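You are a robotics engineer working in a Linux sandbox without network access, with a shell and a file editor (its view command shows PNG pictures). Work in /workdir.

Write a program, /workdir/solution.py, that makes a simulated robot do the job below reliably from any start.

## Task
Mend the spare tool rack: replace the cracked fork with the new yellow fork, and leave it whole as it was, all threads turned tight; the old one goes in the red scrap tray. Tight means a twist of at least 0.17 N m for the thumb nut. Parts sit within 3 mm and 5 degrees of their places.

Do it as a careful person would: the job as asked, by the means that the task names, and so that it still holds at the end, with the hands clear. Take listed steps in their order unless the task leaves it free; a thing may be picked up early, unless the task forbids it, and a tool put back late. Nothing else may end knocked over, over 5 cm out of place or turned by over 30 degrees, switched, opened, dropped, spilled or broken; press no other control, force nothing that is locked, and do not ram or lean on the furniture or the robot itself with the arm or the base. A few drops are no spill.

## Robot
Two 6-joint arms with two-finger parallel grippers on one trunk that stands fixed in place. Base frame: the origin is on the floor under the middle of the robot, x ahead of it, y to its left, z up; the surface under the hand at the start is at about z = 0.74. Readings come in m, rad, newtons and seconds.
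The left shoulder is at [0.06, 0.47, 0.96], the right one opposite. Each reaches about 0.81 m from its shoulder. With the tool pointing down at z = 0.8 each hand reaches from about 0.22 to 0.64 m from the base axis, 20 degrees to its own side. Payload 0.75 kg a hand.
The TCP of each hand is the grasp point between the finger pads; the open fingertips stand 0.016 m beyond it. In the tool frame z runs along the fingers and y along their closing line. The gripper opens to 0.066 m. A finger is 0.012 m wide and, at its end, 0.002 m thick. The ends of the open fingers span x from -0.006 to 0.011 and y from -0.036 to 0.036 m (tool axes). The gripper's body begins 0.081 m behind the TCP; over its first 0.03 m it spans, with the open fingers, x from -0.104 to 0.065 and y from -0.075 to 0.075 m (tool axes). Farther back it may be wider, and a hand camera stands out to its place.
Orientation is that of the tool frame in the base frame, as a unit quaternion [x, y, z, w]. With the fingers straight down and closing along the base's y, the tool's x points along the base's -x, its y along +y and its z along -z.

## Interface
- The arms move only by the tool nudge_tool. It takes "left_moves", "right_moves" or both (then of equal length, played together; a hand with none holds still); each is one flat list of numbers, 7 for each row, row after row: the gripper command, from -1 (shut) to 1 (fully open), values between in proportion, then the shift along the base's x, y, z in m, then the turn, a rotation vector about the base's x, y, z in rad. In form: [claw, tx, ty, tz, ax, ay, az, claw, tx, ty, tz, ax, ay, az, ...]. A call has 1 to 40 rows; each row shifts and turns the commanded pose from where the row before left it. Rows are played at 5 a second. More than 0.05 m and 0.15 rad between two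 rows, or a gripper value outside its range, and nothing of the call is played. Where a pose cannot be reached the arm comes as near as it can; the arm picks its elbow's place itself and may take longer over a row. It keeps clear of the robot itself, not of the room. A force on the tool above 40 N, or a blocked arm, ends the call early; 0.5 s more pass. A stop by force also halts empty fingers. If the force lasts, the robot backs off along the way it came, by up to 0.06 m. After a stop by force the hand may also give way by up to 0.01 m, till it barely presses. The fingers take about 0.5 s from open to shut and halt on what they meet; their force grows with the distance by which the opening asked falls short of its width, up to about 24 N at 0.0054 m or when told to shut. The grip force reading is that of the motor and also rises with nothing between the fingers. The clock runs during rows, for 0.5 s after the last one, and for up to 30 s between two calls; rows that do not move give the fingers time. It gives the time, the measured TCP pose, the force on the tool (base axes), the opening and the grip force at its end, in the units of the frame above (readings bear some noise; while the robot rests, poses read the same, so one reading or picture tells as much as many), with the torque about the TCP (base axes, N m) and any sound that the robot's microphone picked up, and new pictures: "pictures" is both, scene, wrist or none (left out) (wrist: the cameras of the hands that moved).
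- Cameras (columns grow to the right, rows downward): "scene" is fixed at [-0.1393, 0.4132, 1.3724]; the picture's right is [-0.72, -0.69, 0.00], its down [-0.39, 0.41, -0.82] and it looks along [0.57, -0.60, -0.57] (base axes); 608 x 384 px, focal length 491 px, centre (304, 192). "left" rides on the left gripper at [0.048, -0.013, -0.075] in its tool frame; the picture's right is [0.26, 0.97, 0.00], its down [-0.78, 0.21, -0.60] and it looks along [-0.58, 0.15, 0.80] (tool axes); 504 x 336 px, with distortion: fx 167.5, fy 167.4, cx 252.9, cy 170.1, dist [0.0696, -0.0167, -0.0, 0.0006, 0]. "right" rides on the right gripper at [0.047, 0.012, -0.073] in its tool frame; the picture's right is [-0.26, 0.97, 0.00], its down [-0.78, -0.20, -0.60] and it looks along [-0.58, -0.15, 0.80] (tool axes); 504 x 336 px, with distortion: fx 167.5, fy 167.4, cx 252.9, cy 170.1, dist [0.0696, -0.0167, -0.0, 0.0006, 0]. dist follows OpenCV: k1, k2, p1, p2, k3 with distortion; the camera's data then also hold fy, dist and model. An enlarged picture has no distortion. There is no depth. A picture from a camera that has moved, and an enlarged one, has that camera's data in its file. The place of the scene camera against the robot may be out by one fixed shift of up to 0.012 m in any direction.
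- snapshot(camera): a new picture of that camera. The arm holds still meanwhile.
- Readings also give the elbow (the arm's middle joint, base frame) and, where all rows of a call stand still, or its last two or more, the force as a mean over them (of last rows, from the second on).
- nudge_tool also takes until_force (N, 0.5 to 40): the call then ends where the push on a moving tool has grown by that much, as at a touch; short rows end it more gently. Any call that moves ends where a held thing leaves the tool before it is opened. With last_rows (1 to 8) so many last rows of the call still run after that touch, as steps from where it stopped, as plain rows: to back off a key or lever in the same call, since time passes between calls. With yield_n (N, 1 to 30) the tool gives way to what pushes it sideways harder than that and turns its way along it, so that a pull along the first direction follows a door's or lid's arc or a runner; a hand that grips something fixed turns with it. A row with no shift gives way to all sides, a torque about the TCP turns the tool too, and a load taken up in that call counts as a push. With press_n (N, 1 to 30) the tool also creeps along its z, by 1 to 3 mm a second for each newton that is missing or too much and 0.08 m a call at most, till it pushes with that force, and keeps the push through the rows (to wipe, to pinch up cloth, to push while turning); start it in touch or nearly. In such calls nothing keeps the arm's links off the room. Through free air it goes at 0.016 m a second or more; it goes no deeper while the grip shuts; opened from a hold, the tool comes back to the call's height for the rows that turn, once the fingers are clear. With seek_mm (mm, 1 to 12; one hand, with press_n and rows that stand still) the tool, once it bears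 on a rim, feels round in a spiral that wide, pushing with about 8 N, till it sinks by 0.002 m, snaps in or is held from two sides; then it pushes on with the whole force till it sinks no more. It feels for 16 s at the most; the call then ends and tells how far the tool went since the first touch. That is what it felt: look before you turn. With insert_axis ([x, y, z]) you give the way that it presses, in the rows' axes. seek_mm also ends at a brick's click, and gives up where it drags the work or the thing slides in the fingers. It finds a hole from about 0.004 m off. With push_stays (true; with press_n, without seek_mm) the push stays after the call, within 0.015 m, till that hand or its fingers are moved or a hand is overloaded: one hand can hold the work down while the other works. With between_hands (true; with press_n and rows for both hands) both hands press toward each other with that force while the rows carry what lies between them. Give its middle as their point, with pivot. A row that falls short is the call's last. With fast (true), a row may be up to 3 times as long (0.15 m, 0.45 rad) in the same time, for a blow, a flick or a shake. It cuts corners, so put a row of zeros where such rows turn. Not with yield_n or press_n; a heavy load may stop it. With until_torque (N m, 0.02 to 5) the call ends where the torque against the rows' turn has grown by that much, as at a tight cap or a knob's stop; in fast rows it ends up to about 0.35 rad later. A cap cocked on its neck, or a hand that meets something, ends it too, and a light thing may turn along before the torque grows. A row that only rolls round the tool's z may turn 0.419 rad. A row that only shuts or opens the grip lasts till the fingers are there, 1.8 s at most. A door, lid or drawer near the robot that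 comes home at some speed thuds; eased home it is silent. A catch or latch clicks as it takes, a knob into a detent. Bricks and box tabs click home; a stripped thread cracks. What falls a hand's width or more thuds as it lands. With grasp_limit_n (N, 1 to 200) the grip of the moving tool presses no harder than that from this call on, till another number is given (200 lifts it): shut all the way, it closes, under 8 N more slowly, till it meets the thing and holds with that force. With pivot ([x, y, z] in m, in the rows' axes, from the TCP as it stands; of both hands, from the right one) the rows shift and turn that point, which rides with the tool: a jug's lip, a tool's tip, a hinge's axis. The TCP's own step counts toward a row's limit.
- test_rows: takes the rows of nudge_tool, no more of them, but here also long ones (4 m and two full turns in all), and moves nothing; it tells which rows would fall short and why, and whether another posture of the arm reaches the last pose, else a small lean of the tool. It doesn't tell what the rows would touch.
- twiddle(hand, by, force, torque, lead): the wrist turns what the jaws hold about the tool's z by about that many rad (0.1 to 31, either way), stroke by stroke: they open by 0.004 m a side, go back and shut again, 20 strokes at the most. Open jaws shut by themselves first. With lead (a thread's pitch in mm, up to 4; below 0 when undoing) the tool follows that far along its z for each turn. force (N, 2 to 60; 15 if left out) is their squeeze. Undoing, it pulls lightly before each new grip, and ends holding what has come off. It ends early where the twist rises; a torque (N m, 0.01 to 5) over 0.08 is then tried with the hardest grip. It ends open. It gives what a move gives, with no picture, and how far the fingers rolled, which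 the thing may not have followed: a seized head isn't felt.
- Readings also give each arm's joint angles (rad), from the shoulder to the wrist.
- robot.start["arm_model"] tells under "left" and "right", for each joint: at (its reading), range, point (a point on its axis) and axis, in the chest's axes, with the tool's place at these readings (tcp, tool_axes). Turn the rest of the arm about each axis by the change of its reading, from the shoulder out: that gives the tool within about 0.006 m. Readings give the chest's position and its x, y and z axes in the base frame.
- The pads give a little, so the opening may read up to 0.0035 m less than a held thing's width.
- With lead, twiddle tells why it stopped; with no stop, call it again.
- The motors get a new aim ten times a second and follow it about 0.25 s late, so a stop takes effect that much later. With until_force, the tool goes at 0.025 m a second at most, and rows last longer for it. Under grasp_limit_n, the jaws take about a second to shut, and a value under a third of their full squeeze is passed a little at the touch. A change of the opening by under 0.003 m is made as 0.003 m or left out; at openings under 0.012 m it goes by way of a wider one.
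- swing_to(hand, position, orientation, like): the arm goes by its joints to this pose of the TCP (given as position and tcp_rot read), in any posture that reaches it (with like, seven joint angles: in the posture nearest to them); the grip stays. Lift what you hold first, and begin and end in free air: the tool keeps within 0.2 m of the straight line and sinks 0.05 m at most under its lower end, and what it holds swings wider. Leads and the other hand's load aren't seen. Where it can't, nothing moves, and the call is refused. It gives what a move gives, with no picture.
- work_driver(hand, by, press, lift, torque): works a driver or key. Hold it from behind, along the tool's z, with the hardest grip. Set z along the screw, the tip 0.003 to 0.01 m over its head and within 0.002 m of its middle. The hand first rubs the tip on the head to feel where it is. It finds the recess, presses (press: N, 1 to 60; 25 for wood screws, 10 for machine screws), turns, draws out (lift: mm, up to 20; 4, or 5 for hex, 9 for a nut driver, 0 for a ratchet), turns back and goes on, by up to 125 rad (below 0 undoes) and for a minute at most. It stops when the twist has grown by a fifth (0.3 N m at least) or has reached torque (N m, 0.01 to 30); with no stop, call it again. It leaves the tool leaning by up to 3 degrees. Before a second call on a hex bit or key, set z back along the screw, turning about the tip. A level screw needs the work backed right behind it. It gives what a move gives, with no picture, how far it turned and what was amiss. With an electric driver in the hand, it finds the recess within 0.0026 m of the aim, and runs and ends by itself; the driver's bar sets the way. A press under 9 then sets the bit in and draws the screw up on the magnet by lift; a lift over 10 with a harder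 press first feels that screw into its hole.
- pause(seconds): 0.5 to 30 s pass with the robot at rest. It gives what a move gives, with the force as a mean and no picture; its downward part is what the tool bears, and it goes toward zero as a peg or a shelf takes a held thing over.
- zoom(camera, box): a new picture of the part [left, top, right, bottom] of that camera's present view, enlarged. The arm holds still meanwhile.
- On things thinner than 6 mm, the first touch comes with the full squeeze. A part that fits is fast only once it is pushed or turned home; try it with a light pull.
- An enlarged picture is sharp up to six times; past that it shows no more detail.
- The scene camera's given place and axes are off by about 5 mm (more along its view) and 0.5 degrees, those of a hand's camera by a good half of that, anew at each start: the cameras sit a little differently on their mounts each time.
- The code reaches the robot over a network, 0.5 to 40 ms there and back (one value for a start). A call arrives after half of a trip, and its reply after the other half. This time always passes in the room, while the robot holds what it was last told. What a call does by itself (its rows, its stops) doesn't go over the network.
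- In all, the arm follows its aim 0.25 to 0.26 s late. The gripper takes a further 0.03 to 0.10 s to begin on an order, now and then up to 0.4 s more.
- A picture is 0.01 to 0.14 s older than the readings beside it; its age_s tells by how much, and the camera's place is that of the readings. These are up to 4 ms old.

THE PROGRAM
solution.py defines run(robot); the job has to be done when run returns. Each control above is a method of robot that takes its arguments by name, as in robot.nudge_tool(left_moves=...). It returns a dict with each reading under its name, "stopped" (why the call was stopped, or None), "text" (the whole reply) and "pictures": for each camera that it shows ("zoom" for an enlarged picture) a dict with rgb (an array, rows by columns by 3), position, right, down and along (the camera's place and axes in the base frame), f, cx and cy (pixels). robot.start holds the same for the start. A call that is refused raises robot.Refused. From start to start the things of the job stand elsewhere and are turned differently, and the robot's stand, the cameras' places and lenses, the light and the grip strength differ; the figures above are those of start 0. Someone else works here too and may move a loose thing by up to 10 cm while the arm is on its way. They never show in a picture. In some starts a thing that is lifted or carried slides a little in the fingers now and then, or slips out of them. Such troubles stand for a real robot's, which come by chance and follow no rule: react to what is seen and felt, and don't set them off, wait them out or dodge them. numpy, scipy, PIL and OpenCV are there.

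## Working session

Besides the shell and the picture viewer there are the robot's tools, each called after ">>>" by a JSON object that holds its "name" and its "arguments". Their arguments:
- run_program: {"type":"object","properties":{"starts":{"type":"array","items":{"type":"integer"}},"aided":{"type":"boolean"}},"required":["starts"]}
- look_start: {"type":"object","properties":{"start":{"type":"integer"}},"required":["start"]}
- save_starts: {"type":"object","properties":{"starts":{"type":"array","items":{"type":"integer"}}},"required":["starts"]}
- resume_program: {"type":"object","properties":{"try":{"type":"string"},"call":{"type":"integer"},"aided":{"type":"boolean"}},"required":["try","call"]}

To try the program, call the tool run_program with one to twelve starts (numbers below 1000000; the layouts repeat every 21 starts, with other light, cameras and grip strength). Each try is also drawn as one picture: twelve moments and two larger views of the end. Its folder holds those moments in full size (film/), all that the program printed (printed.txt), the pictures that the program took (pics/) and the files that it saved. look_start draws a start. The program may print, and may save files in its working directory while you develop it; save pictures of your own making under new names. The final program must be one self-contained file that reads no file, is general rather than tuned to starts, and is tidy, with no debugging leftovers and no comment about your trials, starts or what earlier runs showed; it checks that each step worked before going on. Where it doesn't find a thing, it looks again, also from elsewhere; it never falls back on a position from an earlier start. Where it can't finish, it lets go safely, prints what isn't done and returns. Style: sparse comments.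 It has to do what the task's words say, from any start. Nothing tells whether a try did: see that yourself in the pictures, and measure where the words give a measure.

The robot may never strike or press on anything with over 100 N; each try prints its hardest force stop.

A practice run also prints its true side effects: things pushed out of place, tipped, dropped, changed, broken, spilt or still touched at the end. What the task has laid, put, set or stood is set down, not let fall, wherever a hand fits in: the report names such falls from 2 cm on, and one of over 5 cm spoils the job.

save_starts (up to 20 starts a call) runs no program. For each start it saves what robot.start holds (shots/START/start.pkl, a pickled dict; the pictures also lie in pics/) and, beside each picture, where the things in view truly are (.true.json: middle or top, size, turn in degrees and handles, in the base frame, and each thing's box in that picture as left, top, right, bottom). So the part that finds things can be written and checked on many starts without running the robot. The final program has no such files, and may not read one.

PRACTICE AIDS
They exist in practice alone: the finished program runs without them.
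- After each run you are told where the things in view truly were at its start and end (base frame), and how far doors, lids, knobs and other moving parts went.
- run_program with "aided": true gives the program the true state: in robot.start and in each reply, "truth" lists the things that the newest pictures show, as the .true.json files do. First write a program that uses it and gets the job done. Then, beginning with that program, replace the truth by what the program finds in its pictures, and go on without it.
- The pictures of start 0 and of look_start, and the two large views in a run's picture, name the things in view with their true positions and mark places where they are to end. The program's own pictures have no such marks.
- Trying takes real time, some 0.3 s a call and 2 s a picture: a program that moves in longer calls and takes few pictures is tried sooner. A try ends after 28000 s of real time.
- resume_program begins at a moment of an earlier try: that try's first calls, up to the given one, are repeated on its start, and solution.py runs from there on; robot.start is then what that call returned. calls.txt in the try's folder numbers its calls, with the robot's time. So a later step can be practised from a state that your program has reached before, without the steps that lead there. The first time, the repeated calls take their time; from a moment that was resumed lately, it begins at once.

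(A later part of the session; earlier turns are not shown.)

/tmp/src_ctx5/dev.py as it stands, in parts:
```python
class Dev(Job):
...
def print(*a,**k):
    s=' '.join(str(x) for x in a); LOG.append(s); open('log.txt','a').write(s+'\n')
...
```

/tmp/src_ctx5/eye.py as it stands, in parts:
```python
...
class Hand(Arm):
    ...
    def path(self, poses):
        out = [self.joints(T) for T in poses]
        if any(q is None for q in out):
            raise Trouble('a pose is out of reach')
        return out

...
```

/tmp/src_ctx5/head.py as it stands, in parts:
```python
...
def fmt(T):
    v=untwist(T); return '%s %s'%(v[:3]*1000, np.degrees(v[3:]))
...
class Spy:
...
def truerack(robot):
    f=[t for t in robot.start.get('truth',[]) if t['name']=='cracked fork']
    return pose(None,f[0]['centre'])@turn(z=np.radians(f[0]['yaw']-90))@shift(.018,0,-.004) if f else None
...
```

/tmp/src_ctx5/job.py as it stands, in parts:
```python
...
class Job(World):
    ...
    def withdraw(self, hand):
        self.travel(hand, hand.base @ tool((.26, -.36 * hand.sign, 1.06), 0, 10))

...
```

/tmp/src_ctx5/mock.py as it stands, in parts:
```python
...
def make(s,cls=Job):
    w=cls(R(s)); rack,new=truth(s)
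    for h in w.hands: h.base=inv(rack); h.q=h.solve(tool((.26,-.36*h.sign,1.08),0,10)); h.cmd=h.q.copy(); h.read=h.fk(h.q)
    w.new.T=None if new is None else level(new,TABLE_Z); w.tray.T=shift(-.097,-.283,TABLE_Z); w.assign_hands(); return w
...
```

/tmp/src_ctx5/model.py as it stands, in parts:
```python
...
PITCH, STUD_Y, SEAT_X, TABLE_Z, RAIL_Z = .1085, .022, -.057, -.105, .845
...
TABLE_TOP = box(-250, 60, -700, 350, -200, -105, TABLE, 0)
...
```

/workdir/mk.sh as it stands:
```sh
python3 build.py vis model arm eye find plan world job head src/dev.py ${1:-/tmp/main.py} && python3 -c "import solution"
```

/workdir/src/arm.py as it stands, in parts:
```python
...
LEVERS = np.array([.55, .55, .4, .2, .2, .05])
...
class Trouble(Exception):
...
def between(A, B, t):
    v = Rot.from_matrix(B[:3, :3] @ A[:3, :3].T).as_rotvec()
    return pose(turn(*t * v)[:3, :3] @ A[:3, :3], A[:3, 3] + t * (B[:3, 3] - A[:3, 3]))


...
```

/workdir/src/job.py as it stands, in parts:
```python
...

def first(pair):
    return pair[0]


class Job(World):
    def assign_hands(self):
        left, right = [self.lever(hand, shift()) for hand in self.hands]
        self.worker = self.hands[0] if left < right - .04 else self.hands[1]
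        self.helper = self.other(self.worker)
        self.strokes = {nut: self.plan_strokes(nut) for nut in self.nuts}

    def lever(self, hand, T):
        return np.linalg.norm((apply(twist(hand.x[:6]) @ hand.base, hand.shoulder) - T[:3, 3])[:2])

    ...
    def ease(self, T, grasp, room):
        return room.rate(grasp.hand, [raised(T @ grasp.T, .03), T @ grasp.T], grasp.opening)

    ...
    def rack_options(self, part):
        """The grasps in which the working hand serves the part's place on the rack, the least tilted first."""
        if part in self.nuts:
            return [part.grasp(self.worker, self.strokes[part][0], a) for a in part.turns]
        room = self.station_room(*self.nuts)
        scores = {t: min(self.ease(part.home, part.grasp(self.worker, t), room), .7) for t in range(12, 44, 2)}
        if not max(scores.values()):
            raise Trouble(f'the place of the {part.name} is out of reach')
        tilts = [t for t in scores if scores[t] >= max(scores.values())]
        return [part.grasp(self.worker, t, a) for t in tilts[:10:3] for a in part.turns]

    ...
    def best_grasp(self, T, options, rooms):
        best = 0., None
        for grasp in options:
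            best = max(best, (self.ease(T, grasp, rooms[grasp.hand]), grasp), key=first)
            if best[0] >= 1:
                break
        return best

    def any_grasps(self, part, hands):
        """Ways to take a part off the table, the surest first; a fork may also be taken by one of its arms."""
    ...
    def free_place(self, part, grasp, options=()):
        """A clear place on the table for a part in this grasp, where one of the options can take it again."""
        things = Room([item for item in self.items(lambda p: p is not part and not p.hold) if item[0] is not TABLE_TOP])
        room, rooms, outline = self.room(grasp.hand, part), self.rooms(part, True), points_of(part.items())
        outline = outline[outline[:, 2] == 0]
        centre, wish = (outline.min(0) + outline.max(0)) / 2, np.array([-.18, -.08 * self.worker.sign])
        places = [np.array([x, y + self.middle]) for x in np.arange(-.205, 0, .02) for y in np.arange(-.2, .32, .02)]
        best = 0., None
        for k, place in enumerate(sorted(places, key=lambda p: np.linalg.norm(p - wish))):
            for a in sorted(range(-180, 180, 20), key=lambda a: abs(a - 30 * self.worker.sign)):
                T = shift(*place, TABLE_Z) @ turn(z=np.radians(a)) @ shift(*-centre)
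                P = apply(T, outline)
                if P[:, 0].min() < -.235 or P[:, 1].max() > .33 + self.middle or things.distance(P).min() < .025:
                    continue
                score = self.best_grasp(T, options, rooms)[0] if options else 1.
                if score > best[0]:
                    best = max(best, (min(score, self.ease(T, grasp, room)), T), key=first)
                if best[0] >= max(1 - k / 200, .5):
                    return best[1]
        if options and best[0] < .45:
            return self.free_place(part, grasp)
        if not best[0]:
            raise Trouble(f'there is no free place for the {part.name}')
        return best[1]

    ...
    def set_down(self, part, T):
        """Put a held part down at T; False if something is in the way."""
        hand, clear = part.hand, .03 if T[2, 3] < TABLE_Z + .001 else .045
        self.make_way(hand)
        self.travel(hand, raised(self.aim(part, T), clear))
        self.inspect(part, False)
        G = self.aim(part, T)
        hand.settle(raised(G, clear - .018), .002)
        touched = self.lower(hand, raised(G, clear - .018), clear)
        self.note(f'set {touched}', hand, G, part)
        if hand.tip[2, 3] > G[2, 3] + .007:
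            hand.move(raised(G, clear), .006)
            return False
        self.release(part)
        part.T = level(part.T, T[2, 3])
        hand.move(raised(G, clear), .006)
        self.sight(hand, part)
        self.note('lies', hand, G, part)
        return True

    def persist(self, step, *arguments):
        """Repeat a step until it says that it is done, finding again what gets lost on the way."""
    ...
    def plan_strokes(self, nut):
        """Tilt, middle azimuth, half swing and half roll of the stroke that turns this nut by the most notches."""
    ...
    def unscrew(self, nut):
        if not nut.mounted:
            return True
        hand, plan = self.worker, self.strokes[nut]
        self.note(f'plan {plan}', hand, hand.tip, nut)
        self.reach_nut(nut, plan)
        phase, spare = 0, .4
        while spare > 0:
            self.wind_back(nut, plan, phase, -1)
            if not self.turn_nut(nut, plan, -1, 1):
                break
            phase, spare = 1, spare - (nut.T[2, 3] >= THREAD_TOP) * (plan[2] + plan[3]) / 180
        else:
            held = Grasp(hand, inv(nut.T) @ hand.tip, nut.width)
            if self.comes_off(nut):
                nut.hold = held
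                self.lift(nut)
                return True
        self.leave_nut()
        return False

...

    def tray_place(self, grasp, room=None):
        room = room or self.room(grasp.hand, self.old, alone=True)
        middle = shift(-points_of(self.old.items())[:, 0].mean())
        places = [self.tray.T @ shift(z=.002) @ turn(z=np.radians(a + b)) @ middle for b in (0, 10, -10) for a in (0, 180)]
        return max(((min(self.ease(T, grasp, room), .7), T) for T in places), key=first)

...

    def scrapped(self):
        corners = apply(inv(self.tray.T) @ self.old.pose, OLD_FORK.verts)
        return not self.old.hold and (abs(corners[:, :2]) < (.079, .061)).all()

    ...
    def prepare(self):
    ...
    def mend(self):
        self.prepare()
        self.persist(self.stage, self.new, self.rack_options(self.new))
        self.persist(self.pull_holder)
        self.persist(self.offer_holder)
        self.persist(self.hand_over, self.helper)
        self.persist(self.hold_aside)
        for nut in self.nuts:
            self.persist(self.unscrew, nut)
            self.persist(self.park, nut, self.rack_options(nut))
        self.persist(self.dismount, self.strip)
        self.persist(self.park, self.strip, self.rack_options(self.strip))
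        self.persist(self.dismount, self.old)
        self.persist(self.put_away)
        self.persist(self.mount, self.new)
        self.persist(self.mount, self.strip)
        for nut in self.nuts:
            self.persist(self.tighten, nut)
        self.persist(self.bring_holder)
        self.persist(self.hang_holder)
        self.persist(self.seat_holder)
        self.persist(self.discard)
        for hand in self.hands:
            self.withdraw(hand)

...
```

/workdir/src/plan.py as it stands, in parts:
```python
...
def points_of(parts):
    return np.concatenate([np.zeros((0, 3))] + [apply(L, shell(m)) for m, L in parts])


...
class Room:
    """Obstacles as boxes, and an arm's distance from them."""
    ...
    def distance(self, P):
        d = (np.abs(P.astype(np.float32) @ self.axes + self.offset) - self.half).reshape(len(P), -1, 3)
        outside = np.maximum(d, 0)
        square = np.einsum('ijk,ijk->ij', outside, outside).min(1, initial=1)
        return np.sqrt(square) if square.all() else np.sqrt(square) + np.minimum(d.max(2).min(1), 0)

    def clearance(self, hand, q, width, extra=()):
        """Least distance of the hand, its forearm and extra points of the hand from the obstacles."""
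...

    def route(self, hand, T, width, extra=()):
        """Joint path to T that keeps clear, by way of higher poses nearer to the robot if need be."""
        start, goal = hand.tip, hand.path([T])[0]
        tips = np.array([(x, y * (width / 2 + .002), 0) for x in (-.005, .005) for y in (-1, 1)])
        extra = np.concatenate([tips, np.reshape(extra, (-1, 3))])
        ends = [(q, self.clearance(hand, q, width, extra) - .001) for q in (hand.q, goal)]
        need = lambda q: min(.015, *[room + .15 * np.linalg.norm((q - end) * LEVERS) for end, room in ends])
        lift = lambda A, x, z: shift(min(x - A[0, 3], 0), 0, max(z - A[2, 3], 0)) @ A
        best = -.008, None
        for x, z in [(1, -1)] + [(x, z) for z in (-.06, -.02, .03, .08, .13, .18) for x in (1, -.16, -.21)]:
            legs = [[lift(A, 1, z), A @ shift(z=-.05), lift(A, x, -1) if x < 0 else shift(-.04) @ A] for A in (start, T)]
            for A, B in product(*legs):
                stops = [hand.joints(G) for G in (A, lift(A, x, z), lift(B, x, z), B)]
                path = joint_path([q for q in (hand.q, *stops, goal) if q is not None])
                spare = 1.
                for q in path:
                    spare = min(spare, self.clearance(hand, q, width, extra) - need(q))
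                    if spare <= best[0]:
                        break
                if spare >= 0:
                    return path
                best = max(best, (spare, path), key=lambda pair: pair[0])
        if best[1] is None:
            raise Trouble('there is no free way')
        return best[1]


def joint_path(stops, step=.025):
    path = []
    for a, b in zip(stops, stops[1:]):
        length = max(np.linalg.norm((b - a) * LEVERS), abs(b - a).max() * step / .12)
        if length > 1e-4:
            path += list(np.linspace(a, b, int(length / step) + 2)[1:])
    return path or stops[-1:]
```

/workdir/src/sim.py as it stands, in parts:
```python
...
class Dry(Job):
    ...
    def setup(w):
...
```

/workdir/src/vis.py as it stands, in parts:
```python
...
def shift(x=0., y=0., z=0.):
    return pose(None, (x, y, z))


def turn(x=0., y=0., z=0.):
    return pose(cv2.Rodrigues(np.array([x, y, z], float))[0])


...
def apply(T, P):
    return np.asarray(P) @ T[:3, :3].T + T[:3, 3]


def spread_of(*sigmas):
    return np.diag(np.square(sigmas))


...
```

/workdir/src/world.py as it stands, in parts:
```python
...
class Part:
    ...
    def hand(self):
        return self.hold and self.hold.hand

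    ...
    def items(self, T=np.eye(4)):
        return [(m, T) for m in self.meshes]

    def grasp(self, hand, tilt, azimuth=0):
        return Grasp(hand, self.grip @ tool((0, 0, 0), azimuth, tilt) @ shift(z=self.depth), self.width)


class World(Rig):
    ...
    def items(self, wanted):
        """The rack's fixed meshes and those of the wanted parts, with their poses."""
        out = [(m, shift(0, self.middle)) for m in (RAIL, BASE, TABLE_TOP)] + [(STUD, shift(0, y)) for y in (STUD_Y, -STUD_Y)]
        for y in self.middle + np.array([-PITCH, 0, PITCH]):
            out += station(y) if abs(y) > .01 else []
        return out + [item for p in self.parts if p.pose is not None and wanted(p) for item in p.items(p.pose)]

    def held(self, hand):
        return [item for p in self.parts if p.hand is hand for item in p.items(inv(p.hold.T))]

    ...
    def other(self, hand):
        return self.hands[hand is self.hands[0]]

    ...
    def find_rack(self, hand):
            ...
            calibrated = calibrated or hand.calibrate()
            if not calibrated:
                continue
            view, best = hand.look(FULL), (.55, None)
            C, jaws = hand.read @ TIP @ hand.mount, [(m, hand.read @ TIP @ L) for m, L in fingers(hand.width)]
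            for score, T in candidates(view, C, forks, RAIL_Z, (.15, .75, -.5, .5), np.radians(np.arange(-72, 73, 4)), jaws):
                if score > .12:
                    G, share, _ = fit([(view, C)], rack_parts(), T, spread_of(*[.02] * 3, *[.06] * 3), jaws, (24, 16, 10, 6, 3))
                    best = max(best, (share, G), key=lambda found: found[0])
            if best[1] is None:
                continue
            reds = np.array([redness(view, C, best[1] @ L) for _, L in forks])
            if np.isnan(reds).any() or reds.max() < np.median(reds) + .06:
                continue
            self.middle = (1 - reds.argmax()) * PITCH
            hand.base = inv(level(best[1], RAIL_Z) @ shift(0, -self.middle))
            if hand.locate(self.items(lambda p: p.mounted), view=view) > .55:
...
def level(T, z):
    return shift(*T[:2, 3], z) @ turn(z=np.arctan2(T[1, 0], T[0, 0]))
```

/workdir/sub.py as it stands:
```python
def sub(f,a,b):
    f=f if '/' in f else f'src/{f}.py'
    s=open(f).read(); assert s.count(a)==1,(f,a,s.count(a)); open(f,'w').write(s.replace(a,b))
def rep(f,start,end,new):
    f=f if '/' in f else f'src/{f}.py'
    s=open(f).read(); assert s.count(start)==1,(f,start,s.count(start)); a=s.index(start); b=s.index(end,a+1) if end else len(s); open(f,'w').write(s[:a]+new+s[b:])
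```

```bash
cd /workdir; cat > /tmp/e1.py <<'EOF'
from sub import *
sub('job','''                score = self.best_grasp(T, options, rooms)[0] if options else 1.
                if score > best[0]:
                    best = max(best, (min(score, self.ease(T, grasp, room)), T), key=first)
''','''                score = self.ease(T, grasp, room)
                if score > best[0] and options:
                    score = min(score, self.best_grasp(T, options, rooms)[0])
                best = max(best, (score, T), key=first)
''')
EOF
PYTHONPATH=. python3 /tmp/e1.py; export OMP_NUM_THREADS=1; (timeout 560 python3 src/sim.py 16 2 3 4 8 9 10 11 12 13 > /tmp/sa.txt 2>&1 &) ; timeout 560 python3 src/sim.py 14 18 19 20 0 1 5 6 7 17 15; cat /tmp/sa.txt
```

```text
14 left ok cpu 16 worst 6.2 stage new fork l:new (-180,7) meet(-169,-89) L0.54 q4 0.9 aside(-169,-400) L0.29 (-185,79) (-185,139) l:clamp (-145,179) l:cracked (-202,-100) l:new l:clamp l:thumb l:thumb meet(-169,-89) L0.51 q4 0.8 r:cracked (-59,-283)
18 right ok cpu 13 worst 9.7 stage new fork l:new (-193,-104) r:new (-178,-116) meet(-200,0) L0.53 q4 0.9 aside(-170,279) L0.34 (-105,-60) (-125,0) r:clamp (-185,-180) r:cracked (-59,-283) r:new r:clamp r:thumb r:thumb meet(-200,0) L0.54 q4 0.7
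19 left ok cpu 12 worst 9.5 mount new fork meet(-199,-29) L0.53 q4 0.9 aside(-169,-400) L0.27 (-185,79) (-145,39) l:clamp (-185,139) l:cracked (-127,-40) l:new l:clamp l:thumb l:thumb meet(-199,-29) L0.49 q4 0.8 r:cracked (-59,-283)
20 left ok cpu 12 worst 14.5 stage new fork l:new (-127,79) meet(-199,-29) L0.53 q4 0.9 aside(-169,-400) L0.27 (-185,159) (-185,0) l:clamp (-125,179) l:cracked (-202,-80) l:new l:clamp l:thumb l:thumb meet(-199,-29) L0.49 q4 0.8 r:cracked (-59,-283)
0 right ok cpu 9 worst 11.6 stage new fork l:new (-126,-112) meet(-169,0) L0.52 q4 0.9 aside(-170,279) L0.30 (-205,-120) (-205,0) r:clamp (-205,-200) r:cracked (-59,-283) r:new r:clamp r:thumb r:thumb meet(-169,0) L0.53 q4 0.8
1 left ok cpu 11 worst 9.1 put_away  meet(-169,-89) L0.54 q4 0.9 aside(-169,-400) L0.29 (-185,79) (-185,139) l:clamp (-145,39) l:cracked (-127,-60) l:new l:clamp l:thumb l:thumb meet(-169,-89) L0.51 q4 0.8 r:cracked (-59,-283)
5 left ok cpu 15 worst 15.4 mount clamp strip meet(-170,-120) L0.54 q4 0.9 aside(-169,-400) L0.33 (-185,79) (-185,139) l:clamp (-145,179) l:cracked (-76,235) l:new l:clamp l:thumb l:thumb meet(-170,-119) L0.56 q4 0.7 l:cracked (-178,76) r:cracked (-60,-276)
6 right ok cpu 9 worst 14.9 park thumb nut l:new (-171,-36) meet(-169,89) L0.53 q4 0.9 aside(-170,280) L0.37 (-185,-100) (-185,-160) r:clamp (-105,-180) r:cracked (-59,-283) r:new r:clamp r:thumb r:thumb meet(-170,89) L0.52 q4 0.8
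7 right ok cpu 10 worst 6.1 mount new fork l:new (-193,24) meet(-200,0) L0.53 q4 0.9 aside(-170,279) L0.34 (-185,-80) (-145,-120) r:clamp (-185,-160) r:cracked (-59,-283) r:new r:clamp r:thumb r:thumb meet(-200,0) L0.54 q4 0.7
17 right ok cpu 9 worst 15.0 mount new fork l:new (-136,-64) meet(-169,29) L0.54 q4 0.9 aside(-169,279) L0.33 (-205,-120) (-165,-160) r:clamp (-185,59) r:cracked (-59,-283) r:new r:clamp r:thumb r:thumb meet(-169,29) L0.51 q4 0.8
15 left ok cpu 13 worst 10.7 stage new fork l:new (-182,19) meet(-199,-29) L0.53 q4 0.9 aside(-169,-400) L0.27 (-185,99) (-145,139) l:clamp (-185,179) l:cracked (-202,-80) l:new l:clamp l:thumb l:thumb meet(-199,-29) L0.49 q4 0.8 r:cracked (-59,-283)
there is no free place for the clamp strip
16 left FAIL in park clamp strip: there is no free place for the clamp strip cpu 20 worst 4.8 stage new fork l:new (-158,-56) meet(-199,-240) L0.56 q4 1.0 aside(-200,-340) L0.55 (-205,-120) (-165,-160) l:clamp
2 left ok cpu 12 worst 9.1 put_away  meet(-169,-89) L0.54 q4 0.9 aside(-169,-400) L0.29 (-185,79) (-185,139) l:clamp (-145,39) l:cracked (-127,-60) l:new l:clamp l:thumb l:thumb meet(-169,-89) L0.51 q4 0.8 r:cracked (-59,-283)
3 right ok cpu 8 worst 10.0 mount new fork meet(-169,0) L0.52 q4 0.9 aside(-170,279) L0.30 (-145,-80) (-205,-80) r:clamp (-165,-20) r:cracked (-59,-283) r:new r:clamp r:thumb r:thumb meet(-169,0) L0.53 q4 0.8
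4 right ok cpu 11 worst 13.9 stage new fork l:new (-126,-112) meet(-169,0) L0.52 q4 0.9 aside(-170,279) L0.30 (-205,-120) (-205,0) r:clamp (-205,-200) r:cracked (-59,-283) r:new r:clamp r:thumb r:thumb meet(-169,0) L0.53 q4 0.8
8 right ok cpu 8 worst 16.1 unscrew thumb nut meet(-169,89) L0.53 q4 0.9 aside(-170,280) L0.37 (-185,-140) (-185,19) r:clamp (-145,-180) r:cracked (-59,-283) r:new r:clamp r:thumb r:thumb meet(-170,89) L0.52 q4 0.8
9 right ok cpu 7 worst 16.9 park thumb nut l:new (-129,-92) meet(-200,0) L0.53 q4 0.9 aside(-170,279) L0.34 (-205,-140) (-185,0) r:clamp (-125,0) r:cracked (-59,-283) r:new r:clamp r:thumb r:thumb meet(-200,0) L0.54 q4 0.7
10 left ok cpu 12 worst 12.1 put_away  meet(-169,-89) L0.54 q4 0.9 aside(-169,-400) L0.29 (-185,79) (-185,139) l:clamp (-145,179) l:cracked (-127,-160) l:new l:clamp l:thumb l:thumb meet(-169,-89) L0.51 q4 0.8 r:cracked (-59,-283)
11 right ok cpu 14 worst 7.7 mount new fork l:new (-183,-7) meet(-169,0) L0.52 q4 0.9 aside(-170,279) L0.30 (-205,-120) (-165,-160) r:clamp (-105,-160) r:cracked (-59,-283) r:new r:clamp r:thumb r:thumb meet(-169,0) L0.53 q4 0.8
12 right ok cpu 11 worst 7.0 mount clamp strip l:new (-127,-80) meet(-169,0) L0.52 q4 0.9 aside(-170,279) L0.30 (-185,-160) (-165,0) r:clamp (-205,39) r:cracked (-59,-283) r:new r:clamp r:thumb r:thumb meet(-169,0) L0.53 q4 0.8
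13 right ok cpu 10 worst 14.6 park thumb nut l:new (-127,-60) meet(-200,0) L0.53 q4 0.9 aside(-170,279) L0.34 (-185,-140) (-125,-140) r:clamp (-185,19) r:cracked (-59,-283) r:new r:clamp r:thumb r:thumb meet(-200,0) L0.54 q4 0.7
```

```bash
cd /workdir; cat > /tmp/t.py <<'EOF'
import sys; sys.path.insert(0,'src')
from sim import *
w=make(16,Dry); w.setup(); w.step='x'
try: w.mend()
except Exception as e: print(e)
h=w.worker; part=w.strip; grasp=part.hold; print(fmt(grasp.T), fmt(w.new.T), fmt(w.helper.tip))
things = Room([item for item in w.items(lambda p: p is not part and not p.hold) if item[0] is not TABLE_TOP])
outline=points_of(part.items()); outline=outline[outline[:,2]==0]
room=w.room(h,part); room2=w.room(h,part,alone=True)
print('     ',' '.join('%5d'%(y*1000) for y in np.arange(.16,-.3,-.02)))
for x in np.arange(-.045,-.23,-.02):
    row=[]
    for y in np.arange(.16,-.3,-.02):
        Ts=[shift(x,y,TABLE_Z)@turn(z=np.radians(a)) for a in range(-180,180,20)]
        Ts=[T for T in Ts if things.distance(apply(T,outline)).min()>.012 and apply(T,outline)[:,0].min()>-.24]
        row.append('%d/%d'%(9*max([w.ease(T,grasp,room) for T in Ts]),9*max([w.ease(T,grasp,room2) for T in Ts])) if Ts else '-')
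    print('%5d'%(x*1000),' '.join('%5s'%r for r in row))
EOF
python3 /tmp/t.py
```

```text
there is no free place for the clamp strip
there is no free place for the clamp strip
[0.  0.  4.5] [ -0. 168.  -0.] [-158.5  -56.8 -105. ] [  0.   0. -80.] [-197.  -336.6   89.8] [-63.  138.1  16.9]
        160   140   120   100    80    60    40    20     0   -19   -39   -59   -79   -99  -119  -139  -159  -179  -199  -219  -239  -259  -279
  -45     -     -     -     -     -     -     -     -     -     -     -     -     -     -     -     -     -     -     -     -     -     -     -
  -65   0/0   0/0   0/0   0/0   0/0   0/0   0/0   0/0   0/0   0/0   0/0   0/0   0/0   0/0   0/0   0/0   0/0   0/0     -     -     -     -     -
  -85   0/0   0/0   0/0   0/0   0/0   0/0   0/0   0/0   0/0   0/0   0/0   0/0   0/0   0/0   0/0   0/0   0/0   0/0     -     -     -     -     -
 -105   0/0   0/0   0/0   0/0   0/0   0/0   0/0   0/0   0/0   0/0     -     -     -   0/0   0/0   0/0   0/0   1/1     -     -     -     -     -
 -125   0/0   0/0   0/0   0/0   0/0   0/0     -     -     -     -     -     -     -   0/0   0/0   0/0   4/4   0/0     -     -     -     -     -
 -145   0/0   0/0   0/0   0/0   0/0     -     -     -     -     -     -     -     -     -   0/0     -     -     -     -     -     -     -     -
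 -165   0/0   0/0   0/0   0/0   0/0     -     -     -     -     -     -     -     -     -     -     -     -     -     -     -     -     -     -
 -185   0/0   0/0   0/0   0/0   0/0     -     -     -     -     -     -     -     -     -     -     -     -     -   9/9     -     -     -     -
 -205   0/0   0/0   0/0   0/0   0/0   0/0     -     -     -     -     -     -     -     -     -     -     -   9/9   9/9   9/9   2/2   0/0   0/0
 -225   0/0   0/0   0/0   0/0   0/0     -     -     -     -   0/0   0/0   6/6     -     -     -     -     -   9/9   9/9   7/7   0/0   0/0   0/0
```

>>> {"name": "look_start", "arguments": {"start": 16}}

```text
time_s: 0.0
left_position: [0.2996, 0.3543, 1.0436]
left_tcp_rot: [0.001, 1.0, 0.003, -0.004]
left_ft_force: [0.2, -0.2, -0.6]
left_torque: [0.0, 0.01, 0.03]
left_width: 0.066
left_grasp_force: 0.1
left_joint angles: [0.45, -0.3, 0.0, 1.939, 0.0, 1.511, 0.447]
left_elbow: [0.032, 0.484, 1.2641]
right_position: [0.3958, -0.4707, 1.0368]
right_tcp_rot: [-0.001, 1.0, -0.001, -0.004]
right_ft_force: [1.0, 0.5, -0.3]
right_torque: [-0.01, -0.02, -0.03]
right_width: 0.066
right_grasp_force: 0.1
right_joint angles: [-0.002, -0.07, 0.0, 1.73, -0.002, 1.491, -0.003]
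right_elbow: [0.0992, -0.4699, 1.263]
chest position: [0.0002, 0.0002, 0.9601]
chest axes: [[1.0, 0.0, 0.0], [0.0, 1.0, 0.0], [0.0, 0.0, 1.0]]
pictures: runs/029_start16/pics/000_scene.png, runs/029_start16/pics/000_right.png, runs/029_start16/pics/000_left.png
```

View /workdir/runs/029_start16/pics/000_scene.png

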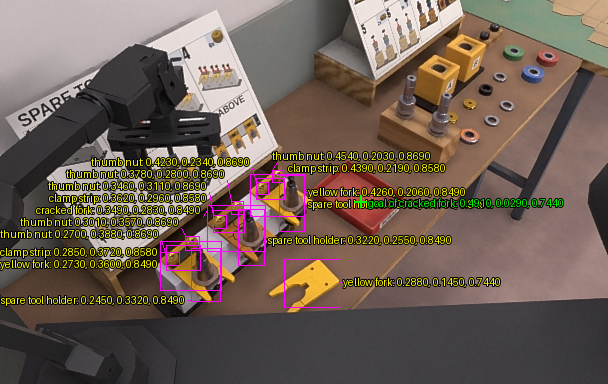

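View /workdir/runs/029_start16/pics/000_left.png

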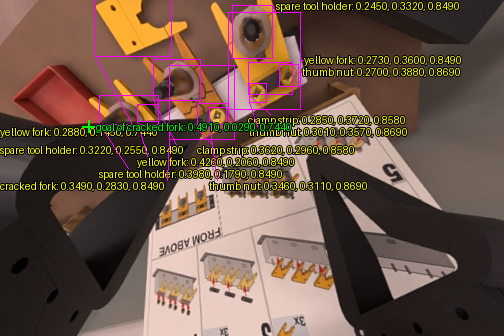

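```bash
cd /workdir; cat > /tmp/e1.py <<'EOF'
from sub import *
sub('job','''for y in np.arange(-.2, .32, .02)]''','''for y in np.arange(-.24, .32, .02)]''')
sub('job','''                if P[:, 0].min() < -.235 or P[:, 1].max() > .33 + self.middle or things.distance(P).min() < .025:
                    continue
                score = self.ease(T, grasp, room)
''','''                score = min((things.distance(P).min() - .005) / .02, 1)
                if P[:, 0].min() < -.235 or P[:, 1].max() > .33 + self.middle or score <= best[0]:
                    continue
                score = min(score, self.ease(T, grasp, room))
''')
EOF
PYTHONPATH=. python3 /tmp/e1.py; export OMP_NUM_THREADS=1; timeout 560 python3 src/sim.py 16 | cut -c1-300
```

```text
stage new fork 2.2 ['l:new', '(-158,-56)']
pull_holder  0.3 ['l:new', '(-158,-56)']
offer_holder  0.3 ['l:new', '(-158,-56)']
hand_over right 0.1 ['(-158,-56)', 'meet(-199,-240) L0.56 q4 1.0']
hold_aside  0.0 ['meet(-199,-240) L0.56 q4 1.0', 'aside(-200,-340) L0.55']
unscrew thumb nut 0.5 ['meet(-199,-240) L0.56 q4 1.0', 'aside(-200,-340) L0.55']
park thumb nut 5.1 ['aside(-200,-340) L0.55', '(-185,-120)']
unscrew thumb nut 0.7 ['aside(-200,-340) L0.55', '(-185,-120)']
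park thumb nut 7.7 ['(-185,-120)', '(-185,-160)']
dismount clamp strip 0.4 ['(-185,-160)', 'l:clamp']
park clamp strip 5.3 ['l:clamp', '(-145,-160)']
dismount cracked fork 0.3 ['(-145,-160)', 'l:cracked']
there is no free place for the cracked fork
16 left FAIL in put_away : there is no free place for the cracked forkTraceback (most recent call last):
  File "/workdir/src/sim.py", line 53, in dry
    try: w.mend(); res='ok'
         ~~~~~~^^
  File "/workdir/src/job.py", line 774, in mend
    self.persist(self.put_away)
    ~~~~~~~~~~~~^^^^^^^^^^^^^^^
  File "/workdir/src/sim.py", line 47, in persist
    w.step=step.__name__+' '+' '.join(getattr(x,'name','') for x in a[:1]); t=time.process_time(); super().persist(step,*a)
                                                                                                   ~~~~~~~~~~~~~~~^^^^^^^^^
  File "/workdir/src/job.py", line 237, in persist
    self.regroup()
    ~~~~~~~~~~~~^^
  File "/workdir/src/job.py", line 227, in persist
    if step(*arguments):
       ~~~~^^^^^^^^^^^^
  File "/workdir/src/job.py", line 748, in put_away
    return self.park(self.old, self.tray_options(self.hands))
           ~~~~~~~~~^^^^^^^^^^^^^^^^^^^^^^^^^^^^^^^^^^^^^^^^^
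  File "/workdir/src/job.py", line 283, in park
    if part.hold and not self.set_down(part, self.free_place(part, part.hold, options)):
                                             ~~~~~~~~~~~~~~~^^^^^^^^^^^^^^^^^^^^^^^^^^
  File "/workdir/src/job.py", line 95, in free_place
    return self.free_place(part, grasp)
           ~~~~~~~~~~~~~~~^^^^^^^^^^^^^
  File "/workdir/src/job.py", line 97, in free_place
    raise Trouble(f'there is no free place for the {part.name}')
arm.Trouble: there is no free place for the cracked fork
 cpu 28 worst 4.8 stage new fork l:new (-158,-56) meet(-199,-240) L0.56 q4 1.0 aside(-200,-340) L0.55 (-185,-120) (-185,-160) l:clamp (-145,-160) l:cracked
```

```bash
cd /workdir; cat > /tmp/t.py <<'EOF'
import sys; sys.path.insert(0,'src')
from sim import *
w=make(16,Dry); w.setup(); w.step='x'
def stop(*a): raise KeyError
w.put_away=stop
try: w.mend()
except KeyError as e: print(e)
h=w.worker; part=w.old; grasp=part.hold; print(fmt(grasp.T), fmt(w.new.T), fmt(w.helper.tip))
room=w.room(h,part); room2=w.room(h,part,alone=True)
middle = shift(-points_of(w.old.items())[:, 0].mean())
for y in (0,.008):
 for a in (0,10,-10,180):
  print(y,a,' '.join('%d:%.1f/%.1f'%(r,w.ease(T,grasp,room),w.ease(T,grasp,room2)) for r in (0,-8,-12,-16,-20,-25) for T in [w.tray.T@shift(0,y,.002+.032*np.sin(abs(np.radians(r))))@turn(x=np.radians(r))@turn(z=np.radians(a))@middle]))
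print([ (x,y,round(w.lever(w.helper,shift(x,y)),3)) for x in (-.17,-.2,-.23) for y in (-.3,-.35,-.4)])
EOF
python3 /tmp/t.py
```

```text
[-5.   0.   4.5] [ -0. 168.  -0.] [-158.5  -56.8 -105. ] [  0.   0. -80.] [-197.  -336.6   89.8] [-63.  138.1  16.9]
0 0 0:0.0/0.0 -8:0.1/0.1 -12:0.6/0.6 -16:0.3/0.3 -20:0.0/0.0 -25:0.0/0.0
0 10 0:0.0/0.0 -8:0.1/0.1 -12:0.5/0.5 -16:0.2/0.2 -20:0.0/0.0 -25:0.0/0.0
0 -10 0:0.0/0.0 -8:0.2/0.2 -12:0.6/0.6 -16:0.9/0.9 -20:0.5/0.5 -25:0.2/0.2
0 180 0:0.0/0.0 -8:0.1/0.1 -12:0.6/0.6 -16:0.3/0.3 -20:0.0/0.0 -25:0.0/0.0
0.008 0 0:0.0/0.0 -8:0.4/0.4 -12:0.4/0.4 -16:0.2/0.2 -20:0.1/0.1 -25:0.1/0.1
0.008 10 0:0.0/0.0 -8:0.0/0.0 -12:0.0/0.0 -16:0.0/0.0 -20:0.0/0.0 -25:0.0/0.0
0.008 -10 0:0.0/0.0 -8:0.4/0.4 -12:0.8/0.8 -16:0.5/0.5 -20:0.2/0.2 -25:0.0/0.0
0.008 180 0:0.0/0.0 -8:0.4/0.4 -12:0.4/0.4 -16:0.2/0.2 -20:0.1/0.1 -25:0.1/0.1
[(-0.17, -0.3, np.float64(0.585)), (-0.17, -0.35, np.float64(0.585)), (-0.17, -0.4, np.float64(0.589)), (-0.2, -0.3, np.float64(0.556)), (-0.2, -0.35, np.float64(0.555)), (-0.2, -0.4, np.float64(0.559)), (-0.23, -0.3, np.float64(0.526)), (-0.23, -0.35, np.float64(0.525)), (-0.23, -0.4, np.float64(0.53))]
```

```bash
cd /workdir; cat > /tmp/e1.py <<'EOF'
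from sub import *
rep('job','    def tray_place(self','    def scrapped(self','''    def tray_place(self, grasp, room=None, leans=(0, 12, -12)):
        """Where the cracked fork goes in the tray; if that is far off, it is let down on its near edge first."""
        room = room or self.room(grasp.hand, self.old, alone=not self.held(self.other(grasp.hand)))
        middle = shift(-points_of(self.old.items())[:, 0].mean())
        places = [self.tray.T @ shift(z=.002 + .032 * abs(lean)) @ turn(x=lean) @ turn(z=np.radians(a + b)) @ middle
                  for lean in np.radians(leans) for b in (0, 10, -10) for a in (0, 180)]
        return max(((min(self.ease(T, grasp, room), .7), T) for T in places), key=first)

    def tray_options(self, hands):
        rooms = {hand: self.room(hand, self.old, alone=True) for hand in hands}
        grasps = self.any_grasps(self.old, hands)[:70 * len(hands)]
        return [grasp for grasp in grasps if self.tray_place(grasp, rooms[grasp.hand], [0])[0] > .6]

''')
sub('job','''        part.T = level(part.T, T[2, 3])
''','''        part.T = level(part.T, min(T[2, 3], TABLE_Z + .002))
''')
EOF
PYTHONPATH=. python3 /tmp/e1.py; export OMP_NUM_THREADS=1; (timeout 560 python3 src/sim.py 5 7 1 > /tmp/sa.txt 2>&1 &) ; timeout 560 python3 src/sim.py 16 | cut -c1-300; sleep 20; cat /tmp/sa.txt
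```

```text
stage new fork 2.5 ['l:new', '(-158,-56)']
pull_holder  0.3 ['l:new', '(-158,-56)']
offer_holder  0.3 ['l:new', '(-158,-56)']
hand_over right 0.1 ['(-158,-56)', 'meet(-199,-240) L0.56 q4 1.0']
hold_aside  0.0 ['meet(-199,-240) L0.56 q4 1.0', 'aside(-200,-340) L0.55']
unscrew thumb nut 0.6 ['meet(-199,-240) L0.56 q4 1.0', 'aside(-200,-340) L0.55']
park thumb nut 5.5 ['aside(-200,-340) L0.55', '(-185,-120)']
unscrew thumb nut 0.8 ['aside(-200,-340) L0.55', '(-185,-120)']
park thumb nut 6.7 ['(-185,-120)', '(-185,-160)']
dismount clamp strip 0.4 ['(-185,-160)', 'l:clamp']
park clamp strip 5.4 ['l:clamp', '(-145,-160)']
dismount cracked fork 0.4 ['(-145,-160)', 'l:cracked']
there is no free way
16 left FAIL in put_away : there is no free wayTraceback (most recent call last):
  File "/workdir/src/sim.py", line 53, in dry
    try: w.mend(); res='ok'
         ~~~~~~^^
  File "/workdir/src/job.py", line 777, in mend
    self.persist(self.put_away)
    ~~~~~~~~~~~~^^^^^^^^^^^^^^^
  File "/workdir/src/sim.py", line 47, in persist
    w.step=step.__name__+' '+' '.join(getattr(x,'name','') for x in a[:1]); t=time.process_time(); super().persist(step,*a)
                                                                                                   ~~~~~~~~~~~~~~~^^^^^^^^^
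  File "/workdir/src/job.py", line 237, in persist
    self.regroup()
    ~~~~~~~~~~~~^^
  File "/workdir/src/job.py", line 227, in persist
    if step(*arguments):
       ~~~~^^^^^^^^^^^^
  File "/workdir/src/job.py", line 750, in put_away
    return self.discard()
           ~~~~~~~~~~~~^^
  File "/workdir/src/job.py", line 744, in discard
    self.search([hand], tray)
    ~~~~~~~~~~~^^^^^^^^^^^^^^
  File "/workdir/src/sim.py", line 44, in search
    def search(w,hands,part): w.tray0=w.tray.T; w.where={part:part.T}; super().search(hands,part)
                                                                       ~~~~~~~~~~~~~~^^^^^^^^^^^^
  File "/workdir/src/world.py", line 217, in search
    if self.look_for(hands, part, place):
       ~~~~~~~~~~~~~^^^^^^^^^^^^^^^^^^^^
  File "/workdir/src/sim.py", line 43, in look_for
    T=w.tray0 if part is w.tray else w.where[part]; r=super().look_for(hands,part,place); part.T=T; return r
                                                      ~~~~~~~~~~~~~~~~^^^^^^^^^^^^^^^^^^
  File "/workdir/src/world.py", line 205, in look_for
    self.travel(hand, T, None if self.held(hand) else OPEN)
    ~~~~~~~~~~~^^^^^^^^^^^^^^^^^^^^^^^^^^^^^^^^^^^^^^^^^^^^
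  File "/workdir/src/sim.py", line 18, in travel
    room=w.room(hand); ex=points_of(w.held(hand)); wd=max(hand.width,width or 0); path=room.route(hand,T,wd,ex)
                                                                                       ~~~~~~~~~~^^^^^^^^^^^^^^
  File "/workdir/src/plan.py", line 90, in route
    raise Trouble('there is no free way')
arm.Trouble: there is no free way
 cpu 27 worst 3.4 put_away  l:new (-158,-56) meet(-199,-240) L0.56 q4 1.0 aside(-200,-340) L0.55 (-185,-120) (-185,-160) l:clamp (-145,-160) l:cracked (-133,-289)
5 left ok cpu 20 worst 16.0 discard  meet(-170,-120) L0.54 q4 0.9 aside(-169,-400) L0.33 (-185,79) (-145,39) l:clamp (-185,139) l:cracked (-143,232) l:new l:clamp l:thumb l:thumb meet(-170,-119) L0.56 q4 0.7 l:cracked (-191,3) r:cracked (-134,-283)
7 right ok cpu 10 worst 6.1 mount new fork l:new (-193,24) meet(-200,0) L0.53 q4 0.9 aside(-170,279) L0.34 (-185,-80) (-145,-120) r:clamp (-185,-160) r:cracked (-59,-283) r:new r:clamp r:thumb r:thumb meet(-200,0) L0.54 q4 0.7
1 left ok cpu 11 worst 15.7 tighten thumb nut meet(-169,-89) L0.54 q4 0.9 aside(-169,-400) L0.29 (-185,79) (-185,139) l:clamp (-145,39) l:cracked (-127,-40) l:new l:clamp l:thumb l:thumb meet(-169,-89) L0.51 q4 0.8 r:cracked (-59,-283)
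```

```bash
cd /workdir; cat > /tmp/e1.py <<'EOF'
from sub import *
sub('job','min(self.ease(T, grasp, room), .7), T) for T in places','min(self.ease(T, grasp, room), .55), T) for T in places')
sub('job','[0])[0] > .6]','[0])[0] > .5]')
rep('plan','    def route(self','def joint_path','''    def route(self, hand, T, width, extra=()):
        """Joint path to T that keeps clear of the obstacles."""
        goal = hand.path([T])[0]
        tips = np.array([(x, y * (width / 2 + .002), 0) for x in (-.005, .005) for y in (-1, 1)])
        extra = np.concatenate([tips, np.reshape(extra, (-1, 3))])
        ends = [(q, self.clearance(hand, q, width, extra) - .001) for q in (hand.q, goal)]
        need = lambda q: min(.015, *[room + .15 * np.linalg.norm((q - end) * LEVERS) for end, room in ends])
        best = -.008, None
        for poses in detours(hand.tip, T):
            path = joint_path([q for q in (hand.q, *map(hand.joints, poses), goal) if q is not None])
            spare = 1.
            for q in path:
                spare = min(spare, self.clearance(hand, q, width, extra) - need(q))
                if spare <= best[0]:
                    break
            if spare >= 0:
                return path
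            best = max(best, (spare, path), key=first)
        if best[1] is None:
            raise Trouble('there is no free way')
        return best[1]


def detours(start, goal):
    """Poses to go by: first higher ones nearer to the robot, then any."""
    lift = lambda A, x, z: shift(min(x - A[0, 3], 0), 0, max(z - A[2, 3], 0)) @ A
    for x, z in [(1, -1)] + [(x, z) for z in (-.06, -.02, .03, .08, .13, .18) for x in (1, -.16, -.21)]:
        legs = [[lift(A, 1, z), A @ shift(z=-.05), lift(A, x, -1) if x < 0 else shift(-.04) @ A] for A in (start, goal)]
        for A, B in product(*legs):
            yield A, lift(A, x, z), lift(B, x, z), B
    for near, far, last in np.random.default_rng(0).uniform((-.1, -.1, 0), (.05, .1, .15), (500, 3, 3)):
        yield shift(*near / 2) @ start, shift(*2 * far) @ between(start, goal, .5), shift(*last / 2) @ goal


''')
sub('job','''def first(pair):
    return pair[0]


''','')
sub('vis','''def spread_of(''','''def first(pair):
    return pair[0]


def spread_of(''')
sub('world','''key=lambda found: found[0])''','key=first)')
EOF
PYTHONPATH=. python3 /tmp/e1.py; export OMP_NUM_THREADS=1; (timeout 560 python3 src/sim.py 5 7 1 > /tmp/sa.txt 2>&1 &) ; timeout 560 python3 src/sim.py 16 | cut -c1-400 | tail -n 14; sleep 5; cat /tmp/sa.txt
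```

```text
park thumb nut 6.5 ['(-185,-120)', '(-185,-160)']
dismount clamp strip 0.4 ['(-185,-160)', 'l:clamp']
park clamp strip 5.5 ['l:clamp', '(-145,-160)']
dismount cracked fork 0.4 ['(-145,-160)', 'l:cracked']
put_away  0.7 ['l:cracked', '(-59,-283)']
mount new fork 1.1 ['(-59,-283)', 'l:new']
mount clamp strip 0.5 ['l:new', 'l:clamp']
tighten thumb nut 1.3 ['l:clamp', 'l:thumb']
tighten thumb nut 1.3 ['l:thumb', 'l:thumb']
bring_holder  0.2 ['l:thumb', 'meet(-199,-240) L0.59 q4 0.7']
hang_holder  0.1 ['l:thumb', 'meet(-199,-240) L0.59 q4 0.7']
seat_holder  0.5 ['l:thumb', 'meet(-199,-240) L0.59 q4 0.7']
discard  0.0 ['l:thumb', 'meet(-199,-240) L0.59 q4 0.7']
16 left ok cpu 28 worst 4.8 stage new fork l:new (-158,-56) meet(-199,-240) L0.56 q4 1.0 aside(-200,-340) L0.55 (-185,-120) (-185,-160) l:clamp (-145,-160) l:cracked (-59,-283) l:new l:clamp l:thumb l:thumb meet(-199,-240) L0.59 q4 0.7
5 left ok cpu 19 worst 16.0 discard  meet(-170,-120) L0.54 q4 0.9 aside(-169,-400) L0.33 (-185,79) (-145,39) l:clamp (-185,139) l:cracked (-143,232) l:new l:clamp l:thumb l:thumb meet(-170,-119) L0.56 q4 0.7 l:cracked (-191,3) r:cracked (-134,-283)
7 right ok cpu 10 worst 6.1 mount new fork l:new (-193,24) meet(-200,0) L0.53 q4 0.9 aside(-170,279) L0.34 (-185,-80) (-145,-120) r:clamp (-185,-160) r:cracked (-59,-283) r:new r:clamp r:thumb r:thumb meet(-200,0) L0.54 q4 0.7
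```

```bash
cd /workdir; cat > /tmp/e1.py <<'EOF'
from sub import *
s=open('src/job.py').read()
s=s.replace('''        self.strokes = {nut: self.plan_strokes(nut) for nut in self.nuts}
''','''        for nut in self.nuts:
            nut.stroke = self.plan_strokes(nut)
''').replace('self.strokes[part]','part.stroke').replace('self.strokes[nut]','nut.stroke')
open('src/job.py','w').write(s)
EOF
PYTHONPATH=. python3 /tmp/e1.py; grep -n strokes src/job.py; cat > /tmp/main.py <<'EOF'
def main(robot):
    w=Dev(Spy(robot)); w.rack=truerack(robot); w.prepare()
    w.persist(w.pull_holder); w.persist(w.offer_holder); w.persist(w.hand_over,w.helper); w.persist(w.hold_aside)
    w.persist(w.bring_holder); w.persist(w.hang_holder); w.persist(w.seat_holder)
    for h in w.hands: w.withdraw(h)
    print('DONE',w.robot.n,w.robot.t)
EOF
sh mk.sh
```

```text
22:            nut.stroke = self.plan_strokes(nut)
332:    def plan_strokes(self, nut):
```

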